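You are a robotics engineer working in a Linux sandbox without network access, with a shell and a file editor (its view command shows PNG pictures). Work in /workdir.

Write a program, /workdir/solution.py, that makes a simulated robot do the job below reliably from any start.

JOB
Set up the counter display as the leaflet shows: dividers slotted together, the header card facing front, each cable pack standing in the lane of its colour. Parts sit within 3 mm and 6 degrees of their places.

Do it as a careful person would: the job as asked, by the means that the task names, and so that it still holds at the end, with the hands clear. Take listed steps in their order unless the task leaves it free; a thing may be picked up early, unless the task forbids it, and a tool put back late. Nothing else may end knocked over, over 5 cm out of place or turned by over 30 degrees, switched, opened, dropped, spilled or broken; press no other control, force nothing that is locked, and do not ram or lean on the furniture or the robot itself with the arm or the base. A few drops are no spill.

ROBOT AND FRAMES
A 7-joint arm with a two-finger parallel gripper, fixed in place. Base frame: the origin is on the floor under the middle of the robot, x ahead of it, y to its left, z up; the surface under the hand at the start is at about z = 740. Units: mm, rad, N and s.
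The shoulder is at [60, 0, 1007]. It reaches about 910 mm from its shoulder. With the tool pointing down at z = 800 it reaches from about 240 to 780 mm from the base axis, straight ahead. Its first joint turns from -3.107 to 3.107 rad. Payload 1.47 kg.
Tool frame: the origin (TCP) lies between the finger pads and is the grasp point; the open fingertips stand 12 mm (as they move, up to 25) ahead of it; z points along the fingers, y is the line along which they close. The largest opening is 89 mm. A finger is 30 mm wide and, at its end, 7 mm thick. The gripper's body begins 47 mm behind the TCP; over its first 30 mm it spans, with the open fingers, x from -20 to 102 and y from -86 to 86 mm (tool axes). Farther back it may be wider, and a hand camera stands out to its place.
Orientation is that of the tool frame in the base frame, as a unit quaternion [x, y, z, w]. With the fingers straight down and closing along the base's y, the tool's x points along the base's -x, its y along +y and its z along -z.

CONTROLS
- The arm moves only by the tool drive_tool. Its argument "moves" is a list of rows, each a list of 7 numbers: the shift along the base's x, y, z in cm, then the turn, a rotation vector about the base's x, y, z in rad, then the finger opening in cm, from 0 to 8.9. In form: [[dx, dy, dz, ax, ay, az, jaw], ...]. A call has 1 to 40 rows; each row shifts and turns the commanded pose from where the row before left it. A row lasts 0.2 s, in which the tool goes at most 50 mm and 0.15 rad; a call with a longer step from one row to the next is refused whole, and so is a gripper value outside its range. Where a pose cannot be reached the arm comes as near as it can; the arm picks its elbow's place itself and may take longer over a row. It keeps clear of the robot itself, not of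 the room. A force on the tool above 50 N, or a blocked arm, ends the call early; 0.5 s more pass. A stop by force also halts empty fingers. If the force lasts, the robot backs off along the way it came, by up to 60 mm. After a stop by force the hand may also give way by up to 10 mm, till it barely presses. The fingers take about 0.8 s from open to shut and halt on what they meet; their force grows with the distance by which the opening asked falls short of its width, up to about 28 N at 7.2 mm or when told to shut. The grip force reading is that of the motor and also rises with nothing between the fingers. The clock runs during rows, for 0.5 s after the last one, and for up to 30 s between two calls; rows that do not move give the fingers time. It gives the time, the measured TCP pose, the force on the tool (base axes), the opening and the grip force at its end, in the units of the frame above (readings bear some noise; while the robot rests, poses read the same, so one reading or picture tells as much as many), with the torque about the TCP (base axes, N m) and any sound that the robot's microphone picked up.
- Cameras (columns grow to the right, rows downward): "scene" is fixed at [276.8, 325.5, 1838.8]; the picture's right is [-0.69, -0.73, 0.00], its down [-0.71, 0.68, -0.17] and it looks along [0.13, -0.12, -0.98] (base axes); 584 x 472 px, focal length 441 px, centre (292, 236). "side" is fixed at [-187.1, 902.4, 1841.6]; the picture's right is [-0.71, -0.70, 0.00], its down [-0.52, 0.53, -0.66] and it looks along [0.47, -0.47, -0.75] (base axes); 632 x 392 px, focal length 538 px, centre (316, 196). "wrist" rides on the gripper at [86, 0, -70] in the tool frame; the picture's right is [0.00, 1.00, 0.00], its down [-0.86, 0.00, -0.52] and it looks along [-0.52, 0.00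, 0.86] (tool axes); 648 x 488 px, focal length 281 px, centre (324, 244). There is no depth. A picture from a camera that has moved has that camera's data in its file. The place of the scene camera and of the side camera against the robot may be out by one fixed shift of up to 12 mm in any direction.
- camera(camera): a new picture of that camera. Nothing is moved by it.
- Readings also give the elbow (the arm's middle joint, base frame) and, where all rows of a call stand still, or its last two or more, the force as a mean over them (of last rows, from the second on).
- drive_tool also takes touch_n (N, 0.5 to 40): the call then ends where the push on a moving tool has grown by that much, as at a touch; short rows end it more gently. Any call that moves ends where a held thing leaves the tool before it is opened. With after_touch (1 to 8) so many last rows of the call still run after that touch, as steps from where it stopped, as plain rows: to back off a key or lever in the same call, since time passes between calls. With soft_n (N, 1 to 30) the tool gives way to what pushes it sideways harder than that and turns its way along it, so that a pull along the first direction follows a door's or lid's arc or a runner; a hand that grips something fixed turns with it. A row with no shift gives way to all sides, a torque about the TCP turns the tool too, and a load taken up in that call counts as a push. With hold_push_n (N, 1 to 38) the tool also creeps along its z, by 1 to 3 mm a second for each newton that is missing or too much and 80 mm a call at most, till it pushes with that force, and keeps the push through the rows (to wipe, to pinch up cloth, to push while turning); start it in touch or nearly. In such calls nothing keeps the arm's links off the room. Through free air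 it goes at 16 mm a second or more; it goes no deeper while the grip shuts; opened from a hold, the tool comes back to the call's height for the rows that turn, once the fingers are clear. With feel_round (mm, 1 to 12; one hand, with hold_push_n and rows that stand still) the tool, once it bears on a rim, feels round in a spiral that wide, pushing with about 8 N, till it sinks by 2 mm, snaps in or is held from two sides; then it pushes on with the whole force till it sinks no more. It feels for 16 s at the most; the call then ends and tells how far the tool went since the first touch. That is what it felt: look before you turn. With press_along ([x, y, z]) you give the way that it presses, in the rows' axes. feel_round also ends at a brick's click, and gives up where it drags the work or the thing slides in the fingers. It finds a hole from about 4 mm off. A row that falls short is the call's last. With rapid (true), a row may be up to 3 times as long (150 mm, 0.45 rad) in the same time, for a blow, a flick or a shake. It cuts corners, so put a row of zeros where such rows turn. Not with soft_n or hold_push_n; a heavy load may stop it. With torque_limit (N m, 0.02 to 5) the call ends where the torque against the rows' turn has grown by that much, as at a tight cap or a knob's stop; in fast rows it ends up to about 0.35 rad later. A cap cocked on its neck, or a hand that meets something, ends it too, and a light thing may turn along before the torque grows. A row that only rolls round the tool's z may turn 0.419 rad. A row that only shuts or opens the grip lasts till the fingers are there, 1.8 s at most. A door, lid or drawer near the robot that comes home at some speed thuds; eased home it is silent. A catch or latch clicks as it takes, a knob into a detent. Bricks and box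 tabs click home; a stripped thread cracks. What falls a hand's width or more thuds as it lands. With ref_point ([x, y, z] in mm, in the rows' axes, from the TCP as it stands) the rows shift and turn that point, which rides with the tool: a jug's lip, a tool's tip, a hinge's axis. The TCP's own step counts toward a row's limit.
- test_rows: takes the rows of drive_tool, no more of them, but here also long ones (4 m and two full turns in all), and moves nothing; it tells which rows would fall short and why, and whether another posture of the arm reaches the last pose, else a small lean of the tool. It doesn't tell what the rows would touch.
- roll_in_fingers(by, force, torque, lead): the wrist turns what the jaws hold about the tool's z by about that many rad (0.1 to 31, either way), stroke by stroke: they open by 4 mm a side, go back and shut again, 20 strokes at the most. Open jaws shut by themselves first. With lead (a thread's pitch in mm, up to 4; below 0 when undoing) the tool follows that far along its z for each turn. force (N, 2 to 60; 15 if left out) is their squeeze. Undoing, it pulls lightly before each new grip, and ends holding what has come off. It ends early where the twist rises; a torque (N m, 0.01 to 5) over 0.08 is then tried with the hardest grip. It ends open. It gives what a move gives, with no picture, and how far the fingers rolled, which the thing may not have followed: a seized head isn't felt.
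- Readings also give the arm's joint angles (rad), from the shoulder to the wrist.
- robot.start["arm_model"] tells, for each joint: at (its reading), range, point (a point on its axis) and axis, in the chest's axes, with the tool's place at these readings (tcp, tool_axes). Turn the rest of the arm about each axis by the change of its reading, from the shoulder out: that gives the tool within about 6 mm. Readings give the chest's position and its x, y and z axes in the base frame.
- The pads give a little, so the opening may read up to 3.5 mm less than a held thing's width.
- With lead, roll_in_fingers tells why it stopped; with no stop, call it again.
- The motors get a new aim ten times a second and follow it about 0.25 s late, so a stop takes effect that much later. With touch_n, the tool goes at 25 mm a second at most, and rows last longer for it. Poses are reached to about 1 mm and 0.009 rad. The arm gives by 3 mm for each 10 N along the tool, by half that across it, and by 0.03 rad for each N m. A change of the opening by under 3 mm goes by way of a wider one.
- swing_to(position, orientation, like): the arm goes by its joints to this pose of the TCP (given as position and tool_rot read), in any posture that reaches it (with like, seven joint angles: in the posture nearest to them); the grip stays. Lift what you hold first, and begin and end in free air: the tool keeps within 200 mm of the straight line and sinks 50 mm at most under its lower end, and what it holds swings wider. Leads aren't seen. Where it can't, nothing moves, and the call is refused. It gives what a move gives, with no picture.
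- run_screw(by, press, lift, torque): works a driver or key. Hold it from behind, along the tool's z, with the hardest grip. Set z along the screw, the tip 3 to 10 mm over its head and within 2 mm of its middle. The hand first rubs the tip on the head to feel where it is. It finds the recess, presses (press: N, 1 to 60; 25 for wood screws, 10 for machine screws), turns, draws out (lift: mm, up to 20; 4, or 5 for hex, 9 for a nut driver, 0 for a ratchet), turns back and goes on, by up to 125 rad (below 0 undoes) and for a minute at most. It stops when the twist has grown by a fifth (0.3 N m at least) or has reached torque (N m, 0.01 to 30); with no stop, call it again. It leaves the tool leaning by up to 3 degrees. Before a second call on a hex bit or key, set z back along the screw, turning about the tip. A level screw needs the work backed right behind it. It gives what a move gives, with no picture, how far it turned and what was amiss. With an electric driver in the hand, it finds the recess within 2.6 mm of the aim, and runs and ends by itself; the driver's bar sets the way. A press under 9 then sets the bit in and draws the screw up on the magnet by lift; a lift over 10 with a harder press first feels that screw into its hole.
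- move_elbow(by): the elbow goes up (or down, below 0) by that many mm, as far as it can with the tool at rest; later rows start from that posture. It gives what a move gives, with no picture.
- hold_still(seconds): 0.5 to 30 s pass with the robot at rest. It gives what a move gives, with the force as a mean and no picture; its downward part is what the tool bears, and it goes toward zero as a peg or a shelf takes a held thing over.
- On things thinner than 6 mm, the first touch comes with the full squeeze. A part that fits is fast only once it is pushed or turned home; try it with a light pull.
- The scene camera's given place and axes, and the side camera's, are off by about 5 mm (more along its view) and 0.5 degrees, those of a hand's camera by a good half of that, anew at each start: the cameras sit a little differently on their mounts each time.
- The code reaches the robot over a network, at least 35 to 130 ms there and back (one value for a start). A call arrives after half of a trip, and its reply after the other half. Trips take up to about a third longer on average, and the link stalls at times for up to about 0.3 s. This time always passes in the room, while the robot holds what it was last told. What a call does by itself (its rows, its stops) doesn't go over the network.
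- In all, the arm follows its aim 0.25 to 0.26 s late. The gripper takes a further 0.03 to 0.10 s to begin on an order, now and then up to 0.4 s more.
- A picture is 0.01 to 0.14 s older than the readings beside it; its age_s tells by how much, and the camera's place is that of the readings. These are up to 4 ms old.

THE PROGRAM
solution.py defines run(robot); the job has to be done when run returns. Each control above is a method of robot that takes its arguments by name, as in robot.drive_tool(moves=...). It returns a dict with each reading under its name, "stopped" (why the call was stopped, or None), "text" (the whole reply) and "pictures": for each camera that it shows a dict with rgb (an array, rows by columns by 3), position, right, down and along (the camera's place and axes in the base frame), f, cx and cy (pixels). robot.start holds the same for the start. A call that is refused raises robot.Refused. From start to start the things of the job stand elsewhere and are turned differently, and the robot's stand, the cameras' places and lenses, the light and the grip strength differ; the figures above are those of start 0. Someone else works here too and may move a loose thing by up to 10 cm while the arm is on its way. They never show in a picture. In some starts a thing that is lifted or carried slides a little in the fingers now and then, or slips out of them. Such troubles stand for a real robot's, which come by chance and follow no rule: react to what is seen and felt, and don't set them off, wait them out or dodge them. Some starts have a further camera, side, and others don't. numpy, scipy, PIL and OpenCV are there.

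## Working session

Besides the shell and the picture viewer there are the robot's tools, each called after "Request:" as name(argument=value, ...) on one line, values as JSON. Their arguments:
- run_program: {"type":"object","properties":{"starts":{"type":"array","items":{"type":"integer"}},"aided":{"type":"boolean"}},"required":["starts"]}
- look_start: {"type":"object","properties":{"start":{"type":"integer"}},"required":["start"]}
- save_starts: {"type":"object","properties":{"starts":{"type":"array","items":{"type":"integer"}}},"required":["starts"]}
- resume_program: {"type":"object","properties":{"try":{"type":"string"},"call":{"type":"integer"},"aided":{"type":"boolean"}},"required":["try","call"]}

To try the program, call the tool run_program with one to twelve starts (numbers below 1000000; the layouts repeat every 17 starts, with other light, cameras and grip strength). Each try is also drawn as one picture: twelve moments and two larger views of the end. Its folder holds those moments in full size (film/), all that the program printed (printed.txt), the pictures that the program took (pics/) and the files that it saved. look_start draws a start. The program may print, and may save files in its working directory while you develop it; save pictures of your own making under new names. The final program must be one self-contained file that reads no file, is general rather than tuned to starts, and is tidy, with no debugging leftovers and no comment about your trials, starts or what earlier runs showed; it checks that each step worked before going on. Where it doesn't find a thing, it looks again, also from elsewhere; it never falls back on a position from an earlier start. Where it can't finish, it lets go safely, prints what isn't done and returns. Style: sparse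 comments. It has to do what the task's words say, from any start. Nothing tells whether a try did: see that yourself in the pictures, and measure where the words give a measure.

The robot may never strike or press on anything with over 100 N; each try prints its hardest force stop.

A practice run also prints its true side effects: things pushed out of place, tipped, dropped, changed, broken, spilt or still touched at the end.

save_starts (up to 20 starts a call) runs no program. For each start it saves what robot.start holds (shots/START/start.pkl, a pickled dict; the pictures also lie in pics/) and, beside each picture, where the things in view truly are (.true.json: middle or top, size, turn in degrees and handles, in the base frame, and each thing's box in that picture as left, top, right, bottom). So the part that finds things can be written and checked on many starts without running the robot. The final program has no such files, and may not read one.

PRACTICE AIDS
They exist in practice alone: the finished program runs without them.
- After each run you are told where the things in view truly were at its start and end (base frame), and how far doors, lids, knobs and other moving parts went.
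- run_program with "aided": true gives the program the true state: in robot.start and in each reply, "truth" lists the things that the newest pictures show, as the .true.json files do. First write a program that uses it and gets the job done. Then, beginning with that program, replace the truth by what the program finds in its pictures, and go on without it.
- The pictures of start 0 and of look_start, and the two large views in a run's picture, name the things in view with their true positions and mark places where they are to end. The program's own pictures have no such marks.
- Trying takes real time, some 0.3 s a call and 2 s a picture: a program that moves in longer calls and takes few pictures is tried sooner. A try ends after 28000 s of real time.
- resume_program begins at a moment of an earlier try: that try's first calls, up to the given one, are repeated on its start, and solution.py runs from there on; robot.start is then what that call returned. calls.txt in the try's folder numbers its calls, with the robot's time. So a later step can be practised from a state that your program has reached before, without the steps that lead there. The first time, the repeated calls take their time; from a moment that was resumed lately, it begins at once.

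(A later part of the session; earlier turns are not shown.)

```bash
cd /workdir && ls && cat build.sh && wc -l dev/p*.py dev/z_debug.py && cat dev/p1_base.py dev/p2_things.py
```

```text
build.sh
dev
dev_013
mont.py
pics
runs
shots
solution.py
start0
#!/bin/sh
# build.sh [d [drops-dict]]
cd /workdir; cat dev/p[1-9]_*.py > solution.py
[ -n "$1" ] && cat dev/z_debug.py >> solution.py
[ -n "$2" ] && echo "DROPS.update($2)" >> solution.py
python -c "import ast;ast.parse(open('solution.py').read())"; wc -l solution.py
  125 dev/p1_base.py
  120 dev/p2_things.py
  441 dev/p3_sight.py
  193 dev/p4_arm.py
  223 dev/p5_plan.py
  363 dev/p6_job.py
   82 dev/z_debug.py
 1547 total
"""Sets up the counter display: dividers, header card, back row of packs, front row."""
import itertools
from contextlib import suppress
from dataclasses import dataclass, replace
from functools import cache

import cv2
import numpy as np
from scipy.ndimage import map_coordinates
from scipy.optimize import least_squares, linear_sum_assignment
from scipy.spatial.transform import Rotation

rad = np.radians
TABLE = 740.0
SHOULDER = np.array([60.0, 0.0, 1007.0])
UP = np.array([0.0, 0.0, 1.0])


class Trouble(Exception):
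    """A step did not go as planned."""


# Geometry: poses are 4 x 4 matrices, in mm.

def frame(at=(0, 0, 0), turn=(0, 0, 0)):
    T = np.eye(4)
    T[:3, :3] = cv2.Rodrigues(np.array(turn, float))[0]
    T[:3, 3] = at
    return T


def upright(x, y, z, yaw=0.0):
    return frame((x, y, z), (0, 0, yaw))


HALF_TURN = upright(0, 0, 0, np.pi)


def inv(T):
    out = np.eye(4)
    out[:3, :3] = T[:3, :3].T
    out[:3, 3] = -T[:3, 3] @ T[:3, :3]
    return out


def apply(T, points):
    return np.asarray(points, float) @ T[:3, :3].T + T[:3, 3]


def shifted(T, by):
    return frame(by) @ T


def turn_of(T):
    return Rotation.from_matrix(T[:3, :3]).as_rotvec()


def twist(T):
    return np.concatenate([T[:3, 3], turn_of(T)])


def between(a, b, share):
    return shifted(a, share * (b[:3, 3] - a[:3, 3])) @ frame(turn=share * turn_of(inv(a) @ b))


def wrap(angle, period=2 * np.pi):
    return (angle + period / 2) % period - period / 2


def azimuth(p):
    return np.arctan2(p[1] - SHOULDER[1], p[0] - SHOULDER[0])


def radius(p):
    return np.hypot(p[0] - SHOULDER[0], p[1] - SHOULDER[1])


def polar(r, angle, z):
    return np.array([SHOULDER[0] + r * np.cos(angle), SHOULDER[1] + r * np.sin(angle), z])


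def hand(at, heading, tilt=0.0):
    """Tool pose: camera side toward `heading`, fingers swung that way by `tilt`."""
    return upright(*at, heading) @ frame(turn=(0, -tilt, 0)) @ frame(turn=(np.pi, 0, 0))


def heading_of(T):
    return np.arctan2(T[0, 1], -T[1, 1])


def corners(box):
    return np.array(list(itertools.product(*np.transpose(box))))


def edge_points(boxes, spacing):
    """Points along all edges of some boxes, with the edges' directions."""
    points, ways = [], []
    for box in boxes:
        for axis in range(3):
            length = box[1][axis] - box[0][axis]
            count = max(1, round(length / spacing))
            steps = np.outer((np.arange(count) + 0.5) * length / count, np.eye(3)[axis])
            for corner in corners(box):
                if corner[axis] == box[0][axis] and length > 1:
                    points.append(corner + steps)
                    ways.append(np.tile(np.eye(3)[axis], (count, 1)))
    return np.vstack(points), np.vstack(ways)


def first_hit(boxes, pose, origin, rays):
    """How far along each ray the boxes begin (inf for a miss)."""
    origin = apply(inv(pose), origin)
    rays = (rays @ pose[:3, :3])[..., None, :] + 1e-12
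    a, b = (boxes[:, 0] - origin) / rays, (boxes[:, 1] - origin) / rays
    enter, leave = np.minimum(a, b).max(-1), np.maximum(a, b).min(-1)
    return np.where((enter <= leave) & (leave > 0), enter, np.inf).min(-1)


def gap(boxes, pose, points):
    """Least distance from some points to the boxes; below zero inside them."""
    local = apply(inv(pose), points)[:, None]
    out = np.maximum(boxes[:, 0] - local, local - boxes[:, 1])
    return (np.linalg.norm(np.maximum(out, 0), axis=-1) + np.minimum(out.max(-1), 0)).min()


# The things: x runs along each, -y is its front, the origin is the middle of its foot.

def block(x, y, z):
    return np.transpose([v if np.iterable(v) else (-v, v) for v in (x, y, z)])


def grid(*axes):
    return np.array(list(itertools.product(*axes)), float)


@dataclass(eq=False)
class Kind:
    """A shape made of boxes.

    Upright, its outline is used above `clear_above`; with a printed `face`, that alone is used.
    `marks` are points off its paint, which tell its top from its foot.
    """
    name: str
    boxes: np.ndarray
    size: tuple
    foot: float
    face: np.ndarray = None
    clear_above: float = -1.0
    marks: np.ndarray = None

    def __post_init__(self):
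        self.boxes = np.array(self.boxes, float)
        self.skin = self.boxes if self.face is None else self.face[None]
        self.points, self.ways = edge_points(self.skin, 3.0)
        self.hull = np.vstack([edge_points(self.boxes, 6.0)[0], *map(corners, self.boxes)])
        self.pivot = frame((0, 0, self.size[2] / 2))

    def lowest(self, pose):
        return apply(pose, self.hull)[:, 2].min()


def divider(name, length, slots):
    return Kind(name, [block(length / 2, 1.5, (0, 52))], (length, 3, 52), 4, clear_above=10, marks=slots)


STAND = Kind("stand", [block(123.5, 49.9, (0, 4)), block(123.5, (-50, -47), (0, 45.2)),
                       block((-123.5, -120.5), (-50, 49.85), (0, 45.2)), block((120.5, 123.5), (-50, 49.85), (0, 45.2)),
                       block(123.5, (39, 42), (0, 45.2)), block(123.5, (47, 49.85), (0, 56.4))],
             (247, 100, 45), 0, clear_above=30)
LONG = divider("long divider", 239, grid((-60, 0, 60), [0], range(30, 51, 2)))
SHORT = divider("short divider", 83, grid([0], [0], range(2, 23)))
CARD = Kind("header card", [block(119.5, 1.5, (0, 175))], (239, 3, 175), 4,
            face=block(118.8, (-1.5, -1.4), (0, 175)), marks=grid(range(-110, 111, 10), [-1.5], (135, 150)))
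LABEL = Kind("label", [block(25.6, 0.05, (13.3, 37.2))], (51, 0, 37), 0, face=block(25.6, 0.05, (13.3, 37.2)))
PACK = Kind("cable pack", [block(23.65, 14.7, (0.2, 79.1)), block(19.9, 1.1, (79.1, 101.7))], (48, 30, 102), 0)
HOLDER = Kind("holder", [block(100, 22, (-4, 20))], (200, 44, 24), 4)
RACK = Kind("rack", [block(110, 66, (-4, 20))], (220, 132, 24), 4)
PARTS = (LONG, SHORT, CARD, PACK)
RESTS = {LONG: RACK, CARD: HOLDER}
GROOVES = {RACK: (-50, 0, 50), HOLDER: (0,)}
COLOURS = ("red", "yellow", "blue", "orange")
FLOOR, FRONT, MIDLINE, CARD_SLOT = 4.0, -50.4, -4.0, 44.3
CROSSINGS, LANES, ROWS = (0, -60, 60), (-90, -30, 30, 90), (18.0, -26.0)


@dataclass(eq=False)
class Thing:
    kind: Kind
    paint: str
    pose: np.ndarray
    riders: tuple = ()
    checked: bool = False

    def move(self, pose):
        for rider in self.riders:
            rider.pose = pose @ inv(self.pose) @ rider.pose
        self.pose = pose

    @property
    def middle(self):
        return (self.pose @ self.kind.pivot)[:3, 3]

    @property
    def hull(self):
        return apply(self.pose, self.kind.hull)

    @property
    def standing(self):
        return self.pose[2, 2] > np.cos(rad(4))

    @property
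    def front(self):
        """The heading that its front faces."""
        return np.arctan2(-self.pose[1, 1], -self.pose[0, 1])

    def gap(self, points):
        return gap(self.kind.boxes, self.pose, points)

    def __str__(self):
        return f"{self.paint} {self.kind.name}" if self.kind is PACK else self.kind.name


OPEN = 88.9


def tip_ahead(opening):
    """How far the fingertips stand ahead of the TCP."""
    return np.sqrt(55.0 ** 2 - (opening / 2 - 9.0) ** 2) - 30.0


def finger_boxes(opening):
    h, tip = opening / 2, tip_ahead(opening)
    right = np.array([block(15, (h, h + 7), (tip - 36, tip)), block(9, (h, h + 13), (tip - 40, tip - 9)),
                      block(13, (h + 3, h + 20), (tip - 54, tip - 38)),
                      block(13, (0.7 * h + 5, h + 32), (tip - 64, tip - 50)),
                      block(13, (0.4 * h + 5, h + 48), (-75, tip - 62))])
    return np.vstack([right, np.sort(right * (1, -1, 1), axis=1)])


def hand_boxes(opening):
    body = [block((-20, 45), 52, (-150, -47)), block((-50, 0), 40, (-120, -78)),
            block((40, 105), 25, (-100, -53)), block(45, 45, (-250, -150))]
    return np.vstack([finger_boxes(opening), body])
```

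```bash
cd /workdir && cat dev/p3_sight.py
```

```text
# Sight: colour masks find a thing, then its model's outline is fitted to the picture.

TABLE_COLOUR = np.array([120.0, 114.0, 95.0])
HUES = {"red": (-16, 9), "orange": (11, 31), "yellow": (40, 60), "green": (64, 105), "blue": (200, 240)}
CONTRASTS = {"dark": (-0.5, -0.5, 0.87), "white": (0, 0, 0.6), "green": (-0.5, 1, -0.57), "red": (0.6, -0.63, 0),
             "orange": (0.6, -0.2, -0.52), "yellow": (0.35, 0.35, -0.86), "blue": (-0.55, 0, 0.7)}


class Lens:
    """The wrist camera's place on the hand, as given and as measured, and its colour cast."""

    def __init__(self, picture, tool):
        axes = np.transpose([picture[name] for name in ("right", "down", "along")])
        self.given = inv(tool) @ frame(picture["position"], Rotation.from_matrix(axes).as_rotvec())
        self.mount = self.given
        self.balance = np.ones(3)

    def aimed(self, target, heading, tilt, distance):
        """The tool pose that looks at a point."""
        T = hand((0, 0, 0), heading, tilt)
        return shifted(T, target - apply(T @ self.mount, (0, 0, distance)))

    def set_balance(self, views):
        ground = np.array([polar(r, a, TABLE) for r in range(380, 700, 15) for a in np.arange(-0.3, 1.2, 0.03)])
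        seen = []
        for view in views:
            uv = view.pixels(ground)
            uv = uv[view.read(view.free, uv)].round().astype(int)
            seen.append(view.raw[uv[:, 1], uv[:, 0]])
        self.balance = TABLE_COLOUR / np.median(np.vstack(seen), axis=0)


class View:
    """A wrist picture with the tool pose at which it was taken."""

    def __init__(self, picture, tool, opening, lens):
        self.raw, self.tool, self.opening, self.lens = picture["rgb"], tool, opening, lens
        self.f, self.centre = picture["f"], np.array([picture["cx"], picture["cy"]]) - 0.5
        self.refresh()

    def refresh(self):
        """Marks the pixels that the hand does not cover."""
        free = np.ones(self.raw.shape[:2], np.uint8)
        for box in finger_boxes(self.opening):
            self.cover(free, apply(self.tool, corners(box)), 0)
        if self.opening > 8:
            free = cv2.erode(free, np.ones((1, 19 if self.opening > 70 else 7), np.uint8))
        free[:2] = free[int(self.pixels((0, 0, -36), self.lens.mount)[1]):] = free[:, :2] = free[:, -2:] = 0
        self.free, self.masks = free > 0, {}

    @property
    def camera(self):
        return self.tool @ self.lens.mount

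    def pixels(self, points, camera=None):
        local = apply(inv(self.camera if camera is None else camera), points)
        return self.f * local[..., :2] / np.maximum(local[..., 2:], 1.0) + self.centre

    def cover(self, image, points, value):
        cv2.fillConvexPoly(image, cv2.convexHull(self.pixels(points).round().astype(np.int32)), value)

    def rays(self, uv):
        """Directions whose unit is the depth along the camera's axis."""
        flat = (uv - self.centre) / self.f
        return np.concatenate([flat, np.ones_like(flat[..., :1])], -1) @ self.camera[:3, :3].T

    @staticmethod
    def read(image, uv):
        return map_coordinates(image, [uv[..., 1], uv[..., 0]], order=int(image.dtype != bool))

    def contrast(self, paint):
        return (self.raw @ (self.lens.balance * CONTRASTS[paint])).astype(np.float32)

    def mask(self, paint):
        if paint not in self.masks:
            rgb = cv2.GaussianBlur((self.raw * self.lens.balance).astype(np.float32), (0, 0), 0.6)
            hue, saturation, value = cv2.split(cv2.cvtColor(rgb, cv2.COLOR_RGB2HSV))
            warmth = -rgb @ np.array(CONTRASTS["dark"], np.float32)
            if paint == "dark":
                mask = (warmth < 0.08 * value + 3) & (saturation * value < 0.3 * value + 8) & (value < 175)
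            elif paint == "white":
                mask = (warmth < 0.21 * value) & (saturation < 0.2) & (value > np.where(warmth > 0.05 * value, 85, 165))
            elif paint == "table":
                mask = (hue > 36) & (hue < 62) & (saturation > 0.15) & (saturation < 0.34)
            elif paint == "wood":
                mask = (hue > 27) & (hue < 41.5) & (saturation > 0.24) & (saturation < 0.45)
            else:
                low, high = HUES[paint]
                mask = ((hue - low) % 360 < high - low) & (saturation > (0.3 if paint == "blue" else 0.4)) & (value > 25)
            self.masks[paint] = mask
        return self.masks[paint]


@dataclass
class Edges:
    """Model points matched to pixels, their edges' directions, and those of all points tried."""
    points: np.ndarray
    uv: np.ndarray
    normal: np.ndarray
    ways: np.ndarray
    tried: np.ndarray


def outline(view, thing, pose, others, reach):
    """Which model points lie on a thing's visible outline, with their pixels and outward normals."""
    kind, eye = thing.kind, view.camera[:3, 3]
    world = apply(pose, kind.points)
    uv = view.pixels(world)
    along = view.pixels(apply(pose, kind.points + kind.ways)) - uv
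    scale = np.linalg.norm(along, axis=1, keepdims=True) + 1e-9
    normal = along[:, ::-1] * (1, -1) / scale
    ahead, behind = (np.isfinite(first_hit(kind.skin, pose, eye, view.rays(uv + side * normal)))
                     for side in (0.25, -0.25))
    normal[ahead] *= -1
    keep = (ahead != behind) & (scale[:, 0] > 0.15) & (kind.face is None or apply(inv(pose), eye)[1] < -25)
    keep &= (kind.points[:, 2] > kind.clear_above) | (pose[2, 2] < 0.95)
    probes = uv[:, None] + normal[:, None] * np.array([-2.0, 0.0, 2.0, reach / 2 + 1])[:, None]
    keep &= view.read(view.free, probes).all(1)
    keep = np.flatnonzero(keep)
    depth = apply(inv(view.camera), world)[:, 2:]
    for other in others:
        if other is not thing and len(keep) and (kind, other.kind) != (LABEL, STAND):
            hit = first_hit(other.kind.boxes, other.pose, eye, view.rays(probes[keep]))
            hidden = hit < (np.inf if other.paint == thing.paint else depth[keep])
            keep = keep[~hidden.any(1)]
    return keep, uv[keep], normal[keep]


def match(view, thing, pose, others, reach):
    """Where the picture's edges lie beside the outline."""
    tried, uv, normal = outline(view, thing, pose, others, reach)
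    steps = np.arange(-reach - 2.5, reach + 2.6, 0.5)
    line = uv[:, None] + normal[:, None] * steps[:, None]
    image, tangent = view.contrast(thing.paint), normal[:, None, ::-1] * (1, -1)
    profile = np.mean([view.read(image, line + side * tangent) for side in (-1, 0, 1)], axis=0)
    fall = profile[:, 2:-6] - profile[:, 6:-2]
    inside, free = view.read(view.mask(thing.paint), line), view.read(view.free, line)
    valid = (inside[:, :-8] | inside[:, 2:-6]) & free[:, :-8] & free[:, 8:]
    if thing.paint != "white":
        valid &= ~inside[:, 8:]
    steps = steps[4:-4]
    peak = (fall[:, 1:-1] >= fall[:, :-2]) & (fall[:, 1:-1] > fall[:, 2:]) & valid[:, 1:-1]
    score = np.where(peak, fall[:, 1:-1] * np.exp(-(steps[1:-1] / reach) ** 2), 0)
    best, rows = score.argmax(1) + 1, np.arange(len(uv))
    a, b, c = (fall[rows, best + k] for k in (-1, 0, 1))
    found = (score[rows, best - 1] > 0) & (b > 6)
    offset = steps[best] + 0.25 * (a - c) / np.minimum(a - 2 * b + c, -1e-6)
    return Edges(thing.kind.points[tried[found]], (uv + offset[:, None] * normal)[found], normal[found],
                 thing.kind.ways[tried[found]], thing.kind.ways[tried])


def match_all(view, thing, pose, others, reach):
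    """The same for a thing together with the labels and dividers that ride on it."""
    parts = []
    for member in (thing, *(rider for rider in thing.riders if rider.kind in (LABEL, LONG, SHORT))):
        offset = inv(thing.pose) @ member.pose
        edges = match(view, member, pose @ offset, others, reach)
        turn = np.abs(offset[:3, :3]).round().T
        parts.append((apply(offset, edges.points), edges.uv, edges.normal, edges.ways @ turn, edges.tried @ turn))
    return Edges(*map(np.concatenate, zip(*parts)))


def misfit(view, edges, pose, camera=None):
    return ((view.pixels(apply(pose, edges.points), camera) - edges.uv) * edges.normal).sum(1)


def solve(errors, x, scale):
    """Robust least squares on outline errors; the unknowns are in units of their expected size."""
    for _ in range(4):
        parts = errors(x)
        now = np.concatenate(parts)
        trust = np.concatenate([np.full(len(part), min(1.0, 60 / (len(part) + 1))) for part in parts])
        weight = trust / (scale ** 2 + now ** 2)
        slopes = np.array([(np.concatenate(errors(x + 1e-3 * unit)) - now) / 1e-3 for unit in np.eye(len(x))])
        x = x - np.linalg.solve((slopes * weight) @ slopes.T + np.eye(len(x)), slopes @ (weight * now) + x)
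    return x


def fit(views, thing, others, slack, reaches=(8, 4, 2, 2)):
    """A thing's pose from its outline, and the share of the outline that agrees.

    `slack` is how far each of its three shifts and turns may be from the pose it has.
    """
    pivot = thing.kind.pivot

    def posed(x):
        return thing.pose @ pivot @ frame(*(x * slack).reshape(2, 3)) @ inv(pivot)

    def errors(x):
        pose = posed(x)
        return [misfit(view, edges, pose) for view, edges in zip(views, found)]

    x, slack = np.zeros(6), np.array(slack, float)
    for reach in reaches:
        found = [match_all(view, thing, posed(x), others, reach) for view in views]
        x = solve(errors, x, reach / 4)
    agree = sum(edges.ways[np.abs(error) < 1.2].sum(0) for edges, error in zip(found, errors(x)))
    tried = sum(edges.tried.sum(0) for edges in found)
    each_way = [3 * a / b for a, b in zip(agree[:2], tried[:2]) if b >= 25 and thing.kind is STAND]
    return posed(x), min([agree.sum() / max(tried.sum(), 20), *each_way])


def fit_from(views, thing, others, slack, starts):
    """The best of the fits that begin at several poses."""
    others = [other for other in others if other is not thing]
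    fits = [fit(views, Thing(thing.kind, thing.paint, pose), others, slack) for pose in starts]
    return max(fits, key=lambda result: result[1])


def calibrate(lens, views, stand):
    """Finds the camera's true place on the hand from views of the stand at several headings."""
    slack = np.concatenate([[5, 5, 0.7, 0.002, 0.002, 0.05], [3] * 3 + [0.006] * 3,
                            ([0.5] * 3 + [0.001] * 3) * len(views)])
    start = stand.pose

    def frames(x):
        return [frame(*part) for part in (x * slack).reshape(-1, 2, 3)]

    def errors(x):
        moved, mount, *noise = frames(x)
        return [misfit(view, edges, start @ moved, view.tool @ off @ lens.given @ mount)
                for view, edges, off in zip(views, found, noise)]

    x = np.zeros(len(slack))
    for reach in (12, 6, 3, 2):
        found = [match_all(view, stand, stand.pose, [], reach) for view in views]
        x = solve(errors, x, reach / 4)
        moved, mount = frames(x)[:2]
        stand.move(start @ moved)
        lens.mount = lens.given @ mount
        for view in views:
            view.refresh()


CELL = 2.5
MAP = np.array([[CELL, 0, -500], [0, CELL, -900], [0, 0, 1]])
MAP_SIZE = (600, 760)
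CELLS = np.dstack(np.meshgrid(*(np.arange(n) * CELL + MAP[k, 2] for k, n in enumerate(MAP_SIZE)), TABLE))
LEVELS = {STAND: (4, 40), LONG: (32, 42, 53), SHORT: (32, 42, 53), CARD: (40, 70, 95, 173), PACK: (12, 45, 78)}


def footprints(views, kind, paint):
    """Map of the table: how surely something of this paint and height stands on each cell."""
    votes, total = np.zeros((2, *MAP_SIZE[::-1]), np.float32)
    for view in views:
        K = np.array([[view.f, 0, view.centre[0]], [0, view.f, view.centre[1]], [0, 0, 1]])
        eye = inv(view.camera)[:3]
        hiding = [view.mask(colour) for colour in HUES if colour != paint]
        known = (view.free & ~np.any(hiding, axis=0)).astype(np.float32)
        layers = np.dstack([view.mask(paint) * known + 1 - known, known, np.ones_like(known)])
        warped = []
        for level in LEVELS[kind]:
            plane = np.column_stack([eye[:, 0], eye[:, 1], eye[:, 2] * (TABLE + level) + eye[:, 3]])
            warped.append(cv2.warpPerspective(layers, K @ plane @ MAP, MAP_SIZE,
                                              flags=cv2.INTER_LINEAR | cv2.WARP_INVERSE_MAP))
        weight = np.mean(warped, axis=0)[..., 1] * np.min(warped, axis=0)[..., 2]
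        if kind is CARD:
            votes, total = np.maximum(votes, np.min(warped, axis=0)[..., 0] * weight), np.float32(1)
        else:
            votes, total = votes + np.min(warped, axis=0)[..., 0] * weight, total + weight
    return votes / np.maximum(total, 0.9)


def sightings(views, kind, paint, others, count):
    """Likely poses of upright things of one kind within the arm's reach, with their scores, best first."""
    ground = footprints(views, kind, paint)
    length, width = kind.size[0] / 2, max(kind.size[1] / 2, 2.5)
    span = np.arange(-int((length + width + 14) / CELL), int((length + width + 14) / CELL) + 1) * CELL
    u, v = np.meshgrid(span, span)
    best, yaws = np.full((2, *ground.shape), -1, np.float32)
    for yaw in np.arange(0, np.pi, min(0.2, max(5, width / 4) / length)):
        a, b = np.abs(u * np.cos(yaw) + v * np.sin(yaw)) - length, np.abs(v * np.cos(yaw) - u * np.sin(yaw)) - width
        core, sides, ends = (a < 0) & (b < 0), (a < 0) & (b > 4) & (b < 12), (b < 0) & (a > 3) & (a < 14)
        kernel = core / core.sum() - 0.6 * sides / sides.sum() - 0.4 * ends / ends.sum()
        score = cv2.filter2D(ground, -1, kernel.astype(np.float32))
        yaws[score > best] = yaw
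        best = np.maximum(best, score)

    def rule_out(pose, size, along, across):
        local = np.abs(apply(inv(pose), CELLS))
        best[(local[..., 0] < size[0] / 2 + along) & (local[..., 1] < size[1] / 2 + across)] = -1

    best[np.abs(radius(CELLS.T).T - 530) > 370] = -1
    for other in others:
        rule_out(other.pose, other.kind.size, 10, 10)
    found = []
    while len(found) < count and best.max() > 0.12:
        at = np.unravel_index(best.argmax(), best.shape)
        found.append((float(best[at]), upright(*CELLS[at][:2], TABLE + kind.foot, yaws[at])))
        rule_out(found[-1][1], kind.size, 0.6 * length, 0.6 * width + 12)
    return found


ON_TABLE = (6, 6, 0, 0, 0, 0.1)


def on_wood(views, pose, length):
    """How much wood shows on both sides of a plate's foot."""
    beside = apply(pose, grid(np.linspace(-0.4, 0.4, 9) * length, (-12, 12), [20]))
    seen = [(view.read(view.mask("wood"), uv).sum(), view.read(view.free, uv).sum())
            for view in views for uv in [view.pixels(beside)]]
    wood, total = np.sum(seen, axis=0)
    return wood / max(total, 10)


def search(views, kind, paint, others, count=5):
    """The things of one kind that some views show apart from the others, with scores, surest first."""
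    found = []
    for score, pose in sightings(views, kind, paint, others, count):
        starts = [pose, pose @ HALF_TURN] if kind is CARD else [pose]
        pose, share = fit_from(views, Thing(kind, paint, pose), others, ON_TABLE, starts)
        if kind.foot:
            score *= min(1.0, 5 * on_wood(views, pose, kind.size[0]))
        found.append((score if kind is STAND else score * share, Thing(kind, paint, pose)))
    return sorted(found, key=lambda item: -item[0])


def read_labels(views, pose):
    """The colours of the four labels on a stand's front wall, and how clear the faintest is."""
    patch = grid(range(-20, 21, 4), [FRONT], range(16, 36, 4))
    shares = np.zeros((len(LANES), len(COLOURS)))
    for view in views:
        if apply(inv(pose), view.camera[:3, 3])[1] < -80:
            uv = view.pixels(apply(pose, patch + np.outer(LANES, (1, 0, 0))[:, None]))
            shares += np.transpose([view.read(view.mask(colour) & view.free, uv).mean(1) for colour in COLOURS])
    lanes, colours = linear_sum_assignment(-shares)
    return [COLOURS[k] for k in colours], shares[lanes, colours].min()


class Table:
    """A map of the table top: how far each cell is from its edge, and how high unknown things may stand."""

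    def __init__(self, views, things):
        def disc(size):
            return cv2.getStructuringElement(cv2.MORPH_ELLIPSE, (size, size))

        bare = np.any([view.read(view.mask("table") & view.free, view.pixels(CELLS)) for view in views], axis=0)
        for thing in things:
            bare |= (np.abs(apply(inv(thing.pose), CELLS)[..., :2]) < np.array(thing.kind.size[:2]) / 2 + 12).all(-1)
        bare = cv2.morphologyEx(cv2.medianBlur(bare.astype(np.uint8), 9), cv2.MORPH_OPEN, disc(17))
        regions = cv2.connectedComponents(bare)[1]
        top = (regions == self.read(regions, things[0].middle)).astype(np.uint8)
        whole = cv2.fillConvexPoly(np.zeros_like(top), cv2.convexHull(cv2.findNonZero(top)), 1)
        unknown = cv2.morphologyEx(whole - top, cv2.MORPH_OPEN, disc(41))
        self.room = CELL * cv2.distanceTransform(cv2.morphologyEx(top, cv2.MORPH_CLOSE, disc(25)), cv2.DIST_L2, 3)
        self.relief = TABLE + np.minimum(2.2 * CELL * cv2.distanceTransform(unknown, cv2.DIST_L2, 3), 270)

    @staticmethod
    def read(image, points):
        cell = np.clip((points[..., :2] - MAP[:2, 2]) / CELL, 0, np.array(MAP_SIZE) - 1).round().astype(int)
        return image[cell[..., 1], cell[..., 0]]

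    def gap(self, points):
        return (points[:, 2] - self.read(self.relief, points)).min()

    def points(self, spacing, room):
        return CELLS[::spacing, ::spacing][self.room[::spacing, ::spacing] > room]


def measure(views, thing, others):
    """Fits a thing that should be near the pose it has; one with a level face stays level."""
    upward = np.abs(thing.pose[2, :3])
    slack = np.array([3, 3, 3, 0.03, 0.03, 0.03])
    if upward.max() > np.cos(rad(4)):
        slack = np.concatenate([4 - 3.7 * upward.round(), 0.06 * upward.round()])
        if thing.kind.foot and upward[1] < 0.5:
            slack[3:] += 0.015 * (1 - upward.round()) * (1, 0, 1)
    return fit(views, thing, others, slack)


def settled(kind, pose):
    """The pose with a face lying on the table, a floor or a rack if it is nearly that; else the pose itself."""
    axis = pose[:3, np.abs(pose[2, :3]).argmax()]
    middle = pose @ kind.pivot
    level = frame(middle[:3, 3], np.cross(axis * np.sign(axis[2]), UP)) @ frame(-middle[:3, 3]) @ pose
    low = kind.lowest(level) - TABLE
    level = shifted(level, min((0, FLOOR, 24), key=lambda height: abs(height - low)) * UP - low * UP)
    return level if np.abs(apply(level - pose, kind.hull)[:, 2]).max() < 3 else pose


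def clues(view, thing, others):
    """How far each pixel is from paint of the thing that no other explains, and where it may be hidden."""
    hidden, explained = np.zeros((2, *view.free.shape), np.uint8)
    for other in others:
        alike = other.paint == thing.paint or (thing.paint == "white" and other.paint in HUES)
        for box in other.kind.boxes:
            view.cover(explained if alike else hidden, apply(other.pose, corners(box)), 1)
    explained = cv2.dilate(explained, np.ones((5, 5), np.uint8)) > 0
    own = cv2.morphologyEx(view.mask(thing.paint).astype(np.uint8), cv2.MORPH_CLOSE, np.ones((7, 7), np.uint8))
    distance = cv2.distanceTransform((~((own > 0) & view.free & ~explained)).astype(np.uint8), cv2.DIST_L2, 3)
    return distance, (hidden > 0) | explained | np.any([view.mask(colour) for colour in HUES], axis=0)


def locate(views, thing, others, ground):
    """Finds a part in any attitude above some points of the table; gives its pose and how sure that is."""
    kind, chance = thing.kind, np.random.default_rng(0)
    seen = [(view, *clues(view, thing, others)) for view in views]
    probes = kind.points[chance.choice(len(kind.points), 60, replace=False)] - kind.pivot[:3, 3]

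    def support(points, blur):
        total = count = 0
        for view, distance, hidden in seen:
            u, v = np.moveaxis(np.clip(view.pixels(points), 0, np.array(hidden.shape[::-1]) - 1).round().astype(int), -1, 0)
            total = total + view.free[v, u] * np.maximum(1 - distance[v, u] / blur, hidden[v, u] - 1.0)
            count = count + view.free[v, u]
        return total / np.maximum(count, 2.5)

    def placed(middles, turns):
        points = middles[:, None] + probes @ turns.as_matrix().transpose(0, 2, 1)
        lift = np.maximum(TABLE - points[..., 2].min(1), 0)[:, None] * UP
        return middles + lift, points + lift[:, None]

    def anneal(middles, turns):
        for spread in np.geomspace(1, 0.05, 16):
            middles, points = placed(middles, turns)
            best = np.argsort(-support(points, 1.5 + 10 * spread).mean(1))[:25]
            noise = spread * chance.normal(size=(2, 300, 3)) * chance.random((300, 1)) * (np.arange(300) >= 25)[:, None]
            middles = middles[np.resize(best, 300)] + 12 * noise[0]
            turns = Rotation.from_rotvec(20 / kind.size[0] * noise[1]) * turns[np.resize(best, 300)]
        return frame(middles[0], turns[0].as_rotvec()) @ inv(kind.pivot)

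    voxels = (ground[:, None] + np.arange(2, 130, 9)[:, None] * UP).reshape(-1, 3)
    votes = support(voxels, 4)
    voxels, found = voxels[votes >= min(0.6 * votes.max(), votes.max())], []
    for _ in range(6):
        turns = Rotation.from_quat(chance.normal(size=(2500, 4)))
        pose = anneal(voxels[chance.integers(len(voxels), size=2500)], turns)
        starts = [pose, pose @ HALF_TURN] if kind is CARD else [pose]
        pose, share = fit_from(views, thing, others, (4, 4, 4, 0.05, 0.05, 0.05), starts)
        found.append((pose, np.sqrt(share * max(support(apply(pose @ kind.pivot, probes), 2).mean(), 0))))
        rest = np.linalg.norm(voxels - (pose @ kind.pivot)[:3, 3], axis=1) > kind.size[0] / 2 + 40
        voxels = voxels[rest] if rest.any() and found[-1][1] < 0.3 else voxels
    pose, score = max(found, key=lambda result: result[1])
    if kind.marks is not None:
        flipped = pose @ kind.pivot @ frame(turn=(0, np.pi, 0)) @ inv(kind.pivot)
        pose = min(pose, flipped, key=lambda T: sum(
            view.read(view.contrast(thing.paint), view.pixels(apply(T, kind.marks))).sum() for view in views
            if all(view.read(view.free, view.pixels(apply(way, kind.marks))).all() for way in (pose, flipped))))
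    return measure(views, Thing(kind, thing.paint, settled(kind, pose)), others)[0], score
```

```bash
cd /workdir && cat dev/p4_arm.py dev/p5_plan.py
```

```text
# Motion: the empty hand swings by the joints at a safe height; parts are carried low, along set paths.

CRUISE = 1075.0


def stretch(T):
    """Shoulder-to-wrist distance that a tool pose needs; the arm has 648 mm."""
    r = apply(T, (0, 0, -247)) - SHOULDER
    along = r @ T[:3, 2]
    return np.hypot(along, np.linalg.norm(r - along * T[:3, 2]) - 76)


def outward(T):
    angle = azimuth(T[:3, 3])
    return np.array([np.cos(angle), np.sin(angle), 0])


def cramp(T):
    """How far the wrist is inside the circle where the elbow swings out behind the robot."""
    return max(290 - radius(apply(T, (0, 0, -247))), 0)


def within_reach(T):
    while stretch(T) > 625 and radius(T[:3, 3]) > 300:
        T = shifted(T, -5 * outward(T))
    return shifted(T, cramp(T) * outward(T))


def way_up(T, height=CRUISE):
    """Poses from T to a height: straight up as far as the arm easily goes, then aslant."""
    while T[2, 3] < min(height, CRUISE - min(2 * cramp(T), 90)) and stretch(shifted(T, 5 * UP)) < 643:
        T = shifted(T, 5 * UP)
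    return [T, within_reach(shifted(T, max(height - T[2, 3], 0) * UP))]


def way_out(T):
    """The direction in which the hand leaves a part: upward between the pads, and back if it lies low."""
    way = UP - T[2, 1] * T[:3, 1] - max(1 + 2.4 * T[2, 2], 0) * T[:3, 2]
    return way / np.linalg.norm(way)


class Chain:
    """The arm's kinematics, to choose postures with the elbow up and the joints off their ends."""

    def __init__(self, start, tool):
        model, chest = start["arm_model"], np.eye(4)
        chest[:3] = np.transpose([*start["chest axes"], start["chest position"]])
        self.tool, self.at, self.range = tool, np.array(model["at"]), np.transpose(model["range"])
        self.points, self.axes = apply(chest, model["point"]), np.array(model["axis"]) @ chest[:3, :3].T

    def links(self, joints):
        moves = [frame(point, axis * angle) @ frame(-point)
                 for point, axis, angle in zip(self.points, self.axes, joints - self.at)]
        return list(itertools.accumulate(moves, np.matmul))

    def forward(self, joints):
        return self.links(joints)[-1] @ self.tool

    def posture(self, goal):
        def errors(q):
            strain = np.maximum(np.abs(q - self.range.mean(0)) - np.ptp(self.range, axis=0) / 2 + 0.4, 0)
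            return np.concatenate([twist(inv(goal) @ self.forward(q)) * (1, 1, 1, 300, 300, 300),
                                   (q[2], 0.3 * q[4]), 6 * strain])
        angle = azimuth(apply(goal, (0, 0, -200)))
        guess = (angle, 0.1, 0, 1.7, 0, 1.3, np.clip(wrap(angle - heading_of(goal)), -2.8, 2.8))
        return least_squares(errors, guess, ftol=1e-4, max_nfev=60).x

    def forearm(self, goal):
        """Points along the forearm's middle with the tool at a pose; None if no sound posture has it there."""
        joints = self.posture(goal)
        links = self.links(joints)
        if (np.abs(twist(inv(goal) @ links[-1] @ self.tool) * (1, 1, 1, 300, 300, 300)).max() > 3
                or (np.abs(joints - self.range.mean(0)) > np.ptp(self.range, axis=0) / 2 - 0.12).any()):
            return None
        return np.linspace(*(apply(links[k], self.points[k]) for k in (3, 5)), 8)


class Arm:
    """`pose` is where the tool is, `aim` where it was last sent."""

    def __init__(self, robot):
        self.robot = robot
        self.take(robot.start)
        self.chain = Chain(robot.start, self.pose)
        self.aim, self.jaw = self.pose, OPEN

    def take(self, reply):
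        self.pose = frame(reply["position"], Rotation.from_quat(reply["tool_rot"]).as_rotvec())
        self.force, self.torque = np.array(reply["contact_force"]), np.array(reply["wrist_torque"])
        self.opening, self.joints = reply["grip_width"], np.array(reply["joint angles"])
        self.stopped = reply["stopped"]
        if self.stopped and "left the tool" in self.stopped:
            self.aim = self.pose
            raise Trouble("the part slipped out")
        return not self.stopped

    def line(self, *goals, step=35.0, **options):
        """Straight moves through some poses; tells whether they ran to their end."""
        poses = [self.aim]
        for goal in goals:
            start, move = poses[-1], twist(inv(poses[-1]) @ goal)
            count = int(np.ceil(max(np.linalg.norm(move[:3]) / step, np.linalg.norm(move[3:]) / 0.1) - 1e-6))
            poses += [between(start, goal, (k + 1) / count) for k in range(count)]
        rows = [[*map(float, (b - a)[:3, 3] / 10), *map(float, turn_of(b @ inv(a))), self.jaw / 10]
                for a, b in zip(poses, poses[1:])]
        self.aim = poses[-1]
        for first in range(0, len(rows), 40):
            if not self.take(self.robot.drive_tool(moves=rows[first:first + 40], **options)):
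                self.aim = self.pose
                return False
        if np.linalg.norm((self.pose - self.aim)[:3, 3]) > 8:
            self.aim = self.pose
            return False
        return True

    def glide(self, *goals, step=35.0):
        """Straight moves through free air."""
        if not self.line(*goals, step=step):
            raise Trouble(f"the arm did not get there ({self.stopped or 'out of reach'})")

    def swing(self, goal):
        start, end = self.joints, self.chain.posture(goal)
        count = int(np.abs((end - start) * (1, 1, 0.7, 1, 0.5, 1, 0.2)).max() // 1.3) + 1
        for k in range(1, count + 1):
            joints = start + (end - start) * k / count
            pose = goal if k == count else self.chain.forward(joints)
            pose = shifted(pose, max(min(goal[2, 3], self.pose[2, 3]) - pose[2, 3], 0) * UP)
            try:
                went = self.take(self.robot.swing_to(
                    position=pose[:3, 3].tolist(), orientation=Rotation.from_matrix(pose[:3, :3]).as_quat().tolist(),
                    like=np.clip(joints, *self.chain.range).tolist()))
            except self.robot.Refused:
                went = self.line(pose)
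            self.aim = pose if went else self.pose
            if not went:
                raise Trouble(f"the arm did not get there ({self.stopped or 'out of reach'})")

    def rise(self):
        if self.aim[2, 3] < CRUISE - 6:
            self.glide(*way_up(self.aim))

    def go(self, goal):
        """To any pose, by way of the safe height."""
        self.rise()
        above, gate = way_up(goal)
        self.swing(gate)
        self.glide(above, goal)

    def route(self, goal, points, level):
        """Poses to above a goal that keep the lowest of some points of the tool at a level."""
        def raised(T):
            return within_reach(shifted(T, (level - apply(T, points)[:, 2].min()) * UP))

        first, last = raised(self.aim), raised(goal)
        joints = np.linspace(self.chain.posture(first), self.chain.posture(last), 9)
        places = np.linspace(*([radius(T[:3, 3]), azimuth(T[:3, 3]), 0] for T in (first, last)), 9)
        across = [raised(frame(polar(*place), turn_of(self.chain.forward(q)))) for q, place in zip(joints, places)]
        return [way_up(self.aim, first[2, 3])[0], first, *across[1:-1], last]

    def nudge(self, goal, gain, **options):
        """Moves by what the readings lack to a goal: fully in height, by a share otherwise."""
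        turned = frame(turn=gain * turn_of(goal @ inv(self.pose))) @ self.aim
        turned[:3, 3] = self.aim[:3, 3] + (goal - self.pose)[:3, 3] * (gain, gain, 1)
        return self.line(turned, **options)

    def trim(self, goal, points, within):
        """Nudges the tool till these points of it are where they would be at the goal."""
        for _ in range(5):
            if np.abs(apply(self.pose, points) - apply(goal, points))[:, :2].max() < within:
                break
            if not self.nudge(goal, 0.8, step=3, touch_n=4):
                break

    def feel_down(self, goal, stride, force, torque):
        """Comes straight down to a pose in short moves; tells whether nothing bore on the tool."""
        rest = self.force, self.torque
        for height in np.arange((self.pose - goal)[2, 3] - stride, -stride, -stride):
            went = self.nudge(shifted(goal, max(height, 0) * UP), 0.5, step=1.5, touch_n=12 if stride < 4 else force)
            if not went or (self.force - rest[0])[2] > force or np.linalg.norm(self.torque - rest[1]) > torque:
                return False
        return True

    def feel_round(self):
        """Bears lightly on a rim and feels round for the opening in it."""
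        still = [[0, 0, 0, 0, 0, 0, self.jaw / 10]] * 2
        self.take(self.robot.drive_tool(moves=still, hold_push_n=5, feel_round=4, press_along=[0, 0, -1]))
        self.aim = self.pose

    def grip(self, opening):
        self.jaw = float(opening)
        self.take(self.robot.drive_tool(moves=[[0, 0, 0, 0, 0, 0, self.jaw / 10]]))


# Planning: which part to take, how to hold it and which way round to set it down.

@dataclass(eq=False)
class Place:
    """Where a part is to go: in the frame of the stand or of a rest, or, with no base, on the table."""
    name: str
    kind: Kind
    paint: str
    base: Thing
    seat: np.ndarray
    cost: float = 0.0
    part: Thing = None

    def seats(self):
        return [self.seat] if self.kind is CARD else [self.seat, self.seat @ HALF_TURN]

    def pose(self, seat):
        return self.base.pose @ seat if self.base else seat

    def holds(self, part):
        """Whether a part sits here within the job's limits, with a margin."""
        errors = [twist(inv(self.pose(seat) @ self.kind.pivot) @ part.pose @ self.kind.pivot) for seat in self.seats()]
        return self.takes(part) and any(np.linalg.norm(e[:3]) < 2.7 and np.linalg.norm(e[3:]) < rad(5) for e in errors)

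    def takes(self, part):
        return (part.kind, part.paint) == (self.kind, self.paint)


@dataclass(eq=False)
class Grip:
    """A way to hold a part: the tool's pose in its frame, its width there and the openings to come and leave with."""
    tool: np.ndarray
    width: float
    jaws: tuple
    cost: float
    by_edges: bool = False


@dataclass(eq=False)
class Plan:
    place: Place
    part: Thing
    grip: Grip
    seat: np.ndarray
    early: float = 0.0

    @property
    def pick(self):
        return self.part.pose @ self.grip.tool

    @property
    def goal(self):
        return self.place.pose(self.seat)

    @property
    def drop(self):
        return shifted(self.goal @ self.grip.tool, self.early * UP)


def plate_grip(kind, tilt):
    """Tool pose on a plate's top edge, with the pads' hold above its middle so that it hangs level."""
    depth = {LONG: 23, SHORT: 19, CARD: 30}[kind]
    T = hand((0, 0, 0), 0, tilt)
    if kind is not CARD:
        depth = min(depth * np.cos(tilt) ** 0.5, 28 - 15 * abs(np.sin(tilt)))
    touching = apply(T, grid(range(-14, 15, 2), [0], range(-35, 0, 2)))
    off = touching[touching[:, 2] < depth, 0].mean()
    return shifted(T, (-off, 0, kind.size[2] - depth)) @ frame((0, 0, -tip_ahead(3)))


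def both_ways(grips):
    return grips + [replace(grip, tool=HALF_TURN @ grip.tool) for grip in grips]


def top_grips(kind):
    """Grips from above, with which a part goes into the stand: a pack by its tab, a plate by its faces."""
    if kind is PACK:
        return both_ways([
            Grip(hand((0, 0, 82 + 15 * abs(np.sin(tilt))), -np.pi / 2, tilt) @ frame((0, 0, -tip_ahead(40))),
                 40, (jaw, 46), 12 * abs(tilt - rad(-11)) + (52 - jaw) / 3)
            for tilt in rad([-11, 0, -20, 12, 24]) for jaw in (52, 46)])
    best = rad(20 if kind is LONG else 10)
    return both_ways([Grip(plate_grip(kind, tilt), 3, (16, 10), 10 * abs(tilt - best))
                      for tilt in rad(np.arange(10, 66, 5))])


def any_grips(kind):
    """Grips from all sides, to move a part that has fallen or stands badly."""
    if kind is PACK:
        return [Grip(hand((0, 0, 50), heading, tilt) @ frame((0, 0, depth - tip_ahead(width))),
                     width, (width + room, width + 10), (10 - depth) / 3 + (14 - room) / 3)
                for heading, width in zip(rad([0, 90, 180, 270]), (30, 48, 30, 48))
                for tilt in rad(range(-165, 181, 15)) for depth in (10, 2, -5) for room in (14, 7)]
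    length, _, height = kind.size
    grips = []
    for quarter, (along, across) in enumerate([(length, height), (height, length)] * 2):
        edge = kind.pivot @ frame(turn=(0, quarter * np.pi / 2, 0)) @ frame((0, 0, across / 2 - height))
        grips += [Grip(edge @ shifted(plate_grip(kind, tilt), (off, 0, 0)), 3, (16, 10), abs(off) / 15 + 2 * abs(tilt))
                  for tilt in rad(range(-60, 61, 15)) for off in np.linspace(-1, 1, 5) * (along / 2 - 14)]
    if kind is not CARD:
        grips += [Grip(frame((off, 0, height / 2), (np.pi / 2, 0, 0)) @ upright(0, 0, 1.5 - tip_ahead(height), roll),
                       height, (height + 7, height + 8), 3 + abs(off) / 15, True)
                  for roll in (0, np.pi) for off in np.linspace(-1, 1, 5) * min(length / 2 - 15, 70)]
    return both_ways(grips)


def release_height(place, grip):
    """A short divider is let go early, before the fingers meet the long one."""
    if place.kind is not SHORT or not place.base or place.base.kind is not STAND:
        return 0.0
    points = apply(grip.tool, edge_points(finger_boxes(3)[:1], 1.0)[0])
    return max(SHORT.size[2] + 2 - points[np.abs(points[:, 0]) < 3.5, 2].min(initial=np.inf), 0)


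def awkwardness(tool):
    """A cost for poses near the end of the arm's reach or leaning away from it; inf if beyond."""
    reach = max(stretch(tool), stretch(shifted(tool, 60 * UP)))
    if reach > 641 or tool[2, 2] > 0.1:
        return np.inf
    lean = max(-tool[:3, 2] @ outward(tool), 0)
    roll = abs(wrap(azimuth(tool[:3, 3]) - heading_of(tool)))
    return max(reach - 615, 0) / 12 + 6 * lean + 0.3 * roll + 4 * max(tool[2, 2] + 0.7, 0)


def crowding(tool, opening, things, table):
    """A cost for small gaps between the hand and its surroundings as it comes to a pose; inf if it hits."""
    boxes = hand_boxes(opening)
    outer = apply(tool, np.vstack([*map(corners, boxes)]))
    rooms = [table.gap(outer)]
    steps = [way_out(tool) * back + UP * up for back, up in ((0, 0), (10, 0), (25, 0), (45, 0), (45, 25), (45, 65), (45, 110))]
    for thing in things:
        if rooms[-1] < -1:
            break
        local = apply(inv(tool), np.vstack([thing.hull - step for step in steps]))
        local = local[(np.abs(local[:, :2]) < 125).all(1) & (local[:, 2] < 45)]
        if len(local):
            rooms.append(min(gap(boxes, np.eye(4), local), thing.gap(outer)))
    return np.inf if min(rooms) < -1 else 0.15 * (np.maximum(8 - np.array(rooms), 0) ** 2).sum()


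def choose(places, parts, grips, things, table, chain):
    """The best way to bring one of the parts to one of the places, or None."""
    @cache
    def picking(part, grip):
        return crowding(part.pose @ grip.tool, grip.jaws[0], things, table)

    def arm_clear(tool):
        forearm = chain.forearm(tool)
        return forearm is not None and min(table.gap(forearm), *(thing.gap(forearm) for thing in things)) > 62

    @cache
    def reaches(part, grip):
        return arm_clear(part.pose @ grip.tool)

    options = []
    for part, grip in itertools.product(parts, grips):
        cost = grip.cost + awkwardness(part.pose @ grip.tool)
        if cost < np.inf and picking(part, grip) < np.inf:
            plans = [Plan(place, part, grip, seat, release_height(place, grip))
                     for place in places if place.takes(part) for seat in place.seats()]
            options += [(cost + picking(part, grip) + plan.place.cost + awkwardness(plan.drop), plan) for plan in plans]
    best, least = None, np.inf
    for cost, plan in sorted(options, key=lambda option: option[0]):
        if cost < least and reaches(plan.part, plan.grip):
            others = [thing for thing in things if thing is not plan.part]
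            cost += crowding(plan.drop, plan.grip.jaws[1], others + [replace(plan.part, pose=plan.goal)], table)
            if cost < least and arm_clear(plan.drop):
                best, least = plan, cost
    return best


def perches(part, things, table):
    """Lists of places to set a part down for a new grip; each list is nearer to upright than the next."""
    kind, others = part.kind, [thing for thing in things if thing is not part and thing.kind is not LABEL]

    def laid(*turn):
        T = frame(turn=turn) @ inv(kind.pivot)
        return shifted(T, -kind.lowest(T) * UP)

    def free(base, seats):
        places = [Place("aside", kind, part.paint, base, seat) for seat in seats]
        for place in places:
            pose = place.pose(place.seat)
            room = min(thing.gap(apply(pose, kind.hull)) for thing in others if thing is not base)
            place.cost = np.inf if room < 8 else 30 / room + (np.linalg.norm(pose[:3, 3] - part.middle) + radius(pose[:3, 3])) / 100
        return [place for place in places if place.cost < np.inf]

    def on_table(attitudes, yaws):
        spots, size = [], max(kind.size) / 2
        for spot in sorted(table.points(8, size + 25), key=lambda spot: np.linalg.norm(spot - part.middle)):
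            if (330 < radius(spot) < 560 and len(spots) < 12 and all(np.linalg.norm(spot - other) > 70 for other in spots)
                    and min(thing.gap(spot[None]) for thing in others) > size + 10):
                spots.append(spot)
        return free(None, [upright(*spot, azimuth(spot) + yaw) @ T for spot in spots for yaw in yaws for T in attitudes])

    def in_grooves(attitudes):
        rest = next(thing for thing in things if thing.kind is (HOLDER if kind is CARD else RACK))
        ends = [max(rest.kind.size[0] / 2 - apply(T, kind.hull)[:, 0].max(), 0) for T in attitudes]
        return free(rest, [shifted(T, (x, y, 0)) for T, end in zip(attitudes, ends) for y in GROOVES[rest.kind]
                           for x in np.unique(np.linspace(-end, end, 5))])

    flat, on_side = upright(0, 0, 0, -np.pi / 2) @ laid(np.pi / 2, 0, 0), laid(0, -np.pi / 2, 0)
    if kind is PACK:
        yield on_table([np.eye(4)], rad(range(0, 180, 30)))
        yield on_table([flat, on_side], rad([-45, 0, 45]))
    else:
        yield in_grooves([np.eye(4)])
        yield in_grooves([on_side, HALF_TURN @ on_side])
        yield on_table([flat], rad([-45, 0, 45, 90]))


def steps(stand, lanes):
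    """The leaflet's steps, each a list of places."""
    def place(name, kind, paint, x, y, yaw=0.0):
        return Place(name, kind, paint, stand, upright(x, y, FLOOR, yaw))

    return [[place("long divider", LONG, "white", 0, MIDLINE)],
            [place(f"short divider at {x} mm", SHORT, "white", x, MIDLINE, np.pi / 2) for x in CROSSINGS],
            [place("header card", CARD, "green", 0, CARD_SLOT)],
            *([place(f"{colour} pack, {row} row", PACK, colour, x, y) for x, colour in zip(LANES, lanes)]
              for row, y in zip(("back", "front"), ROWS))]
```

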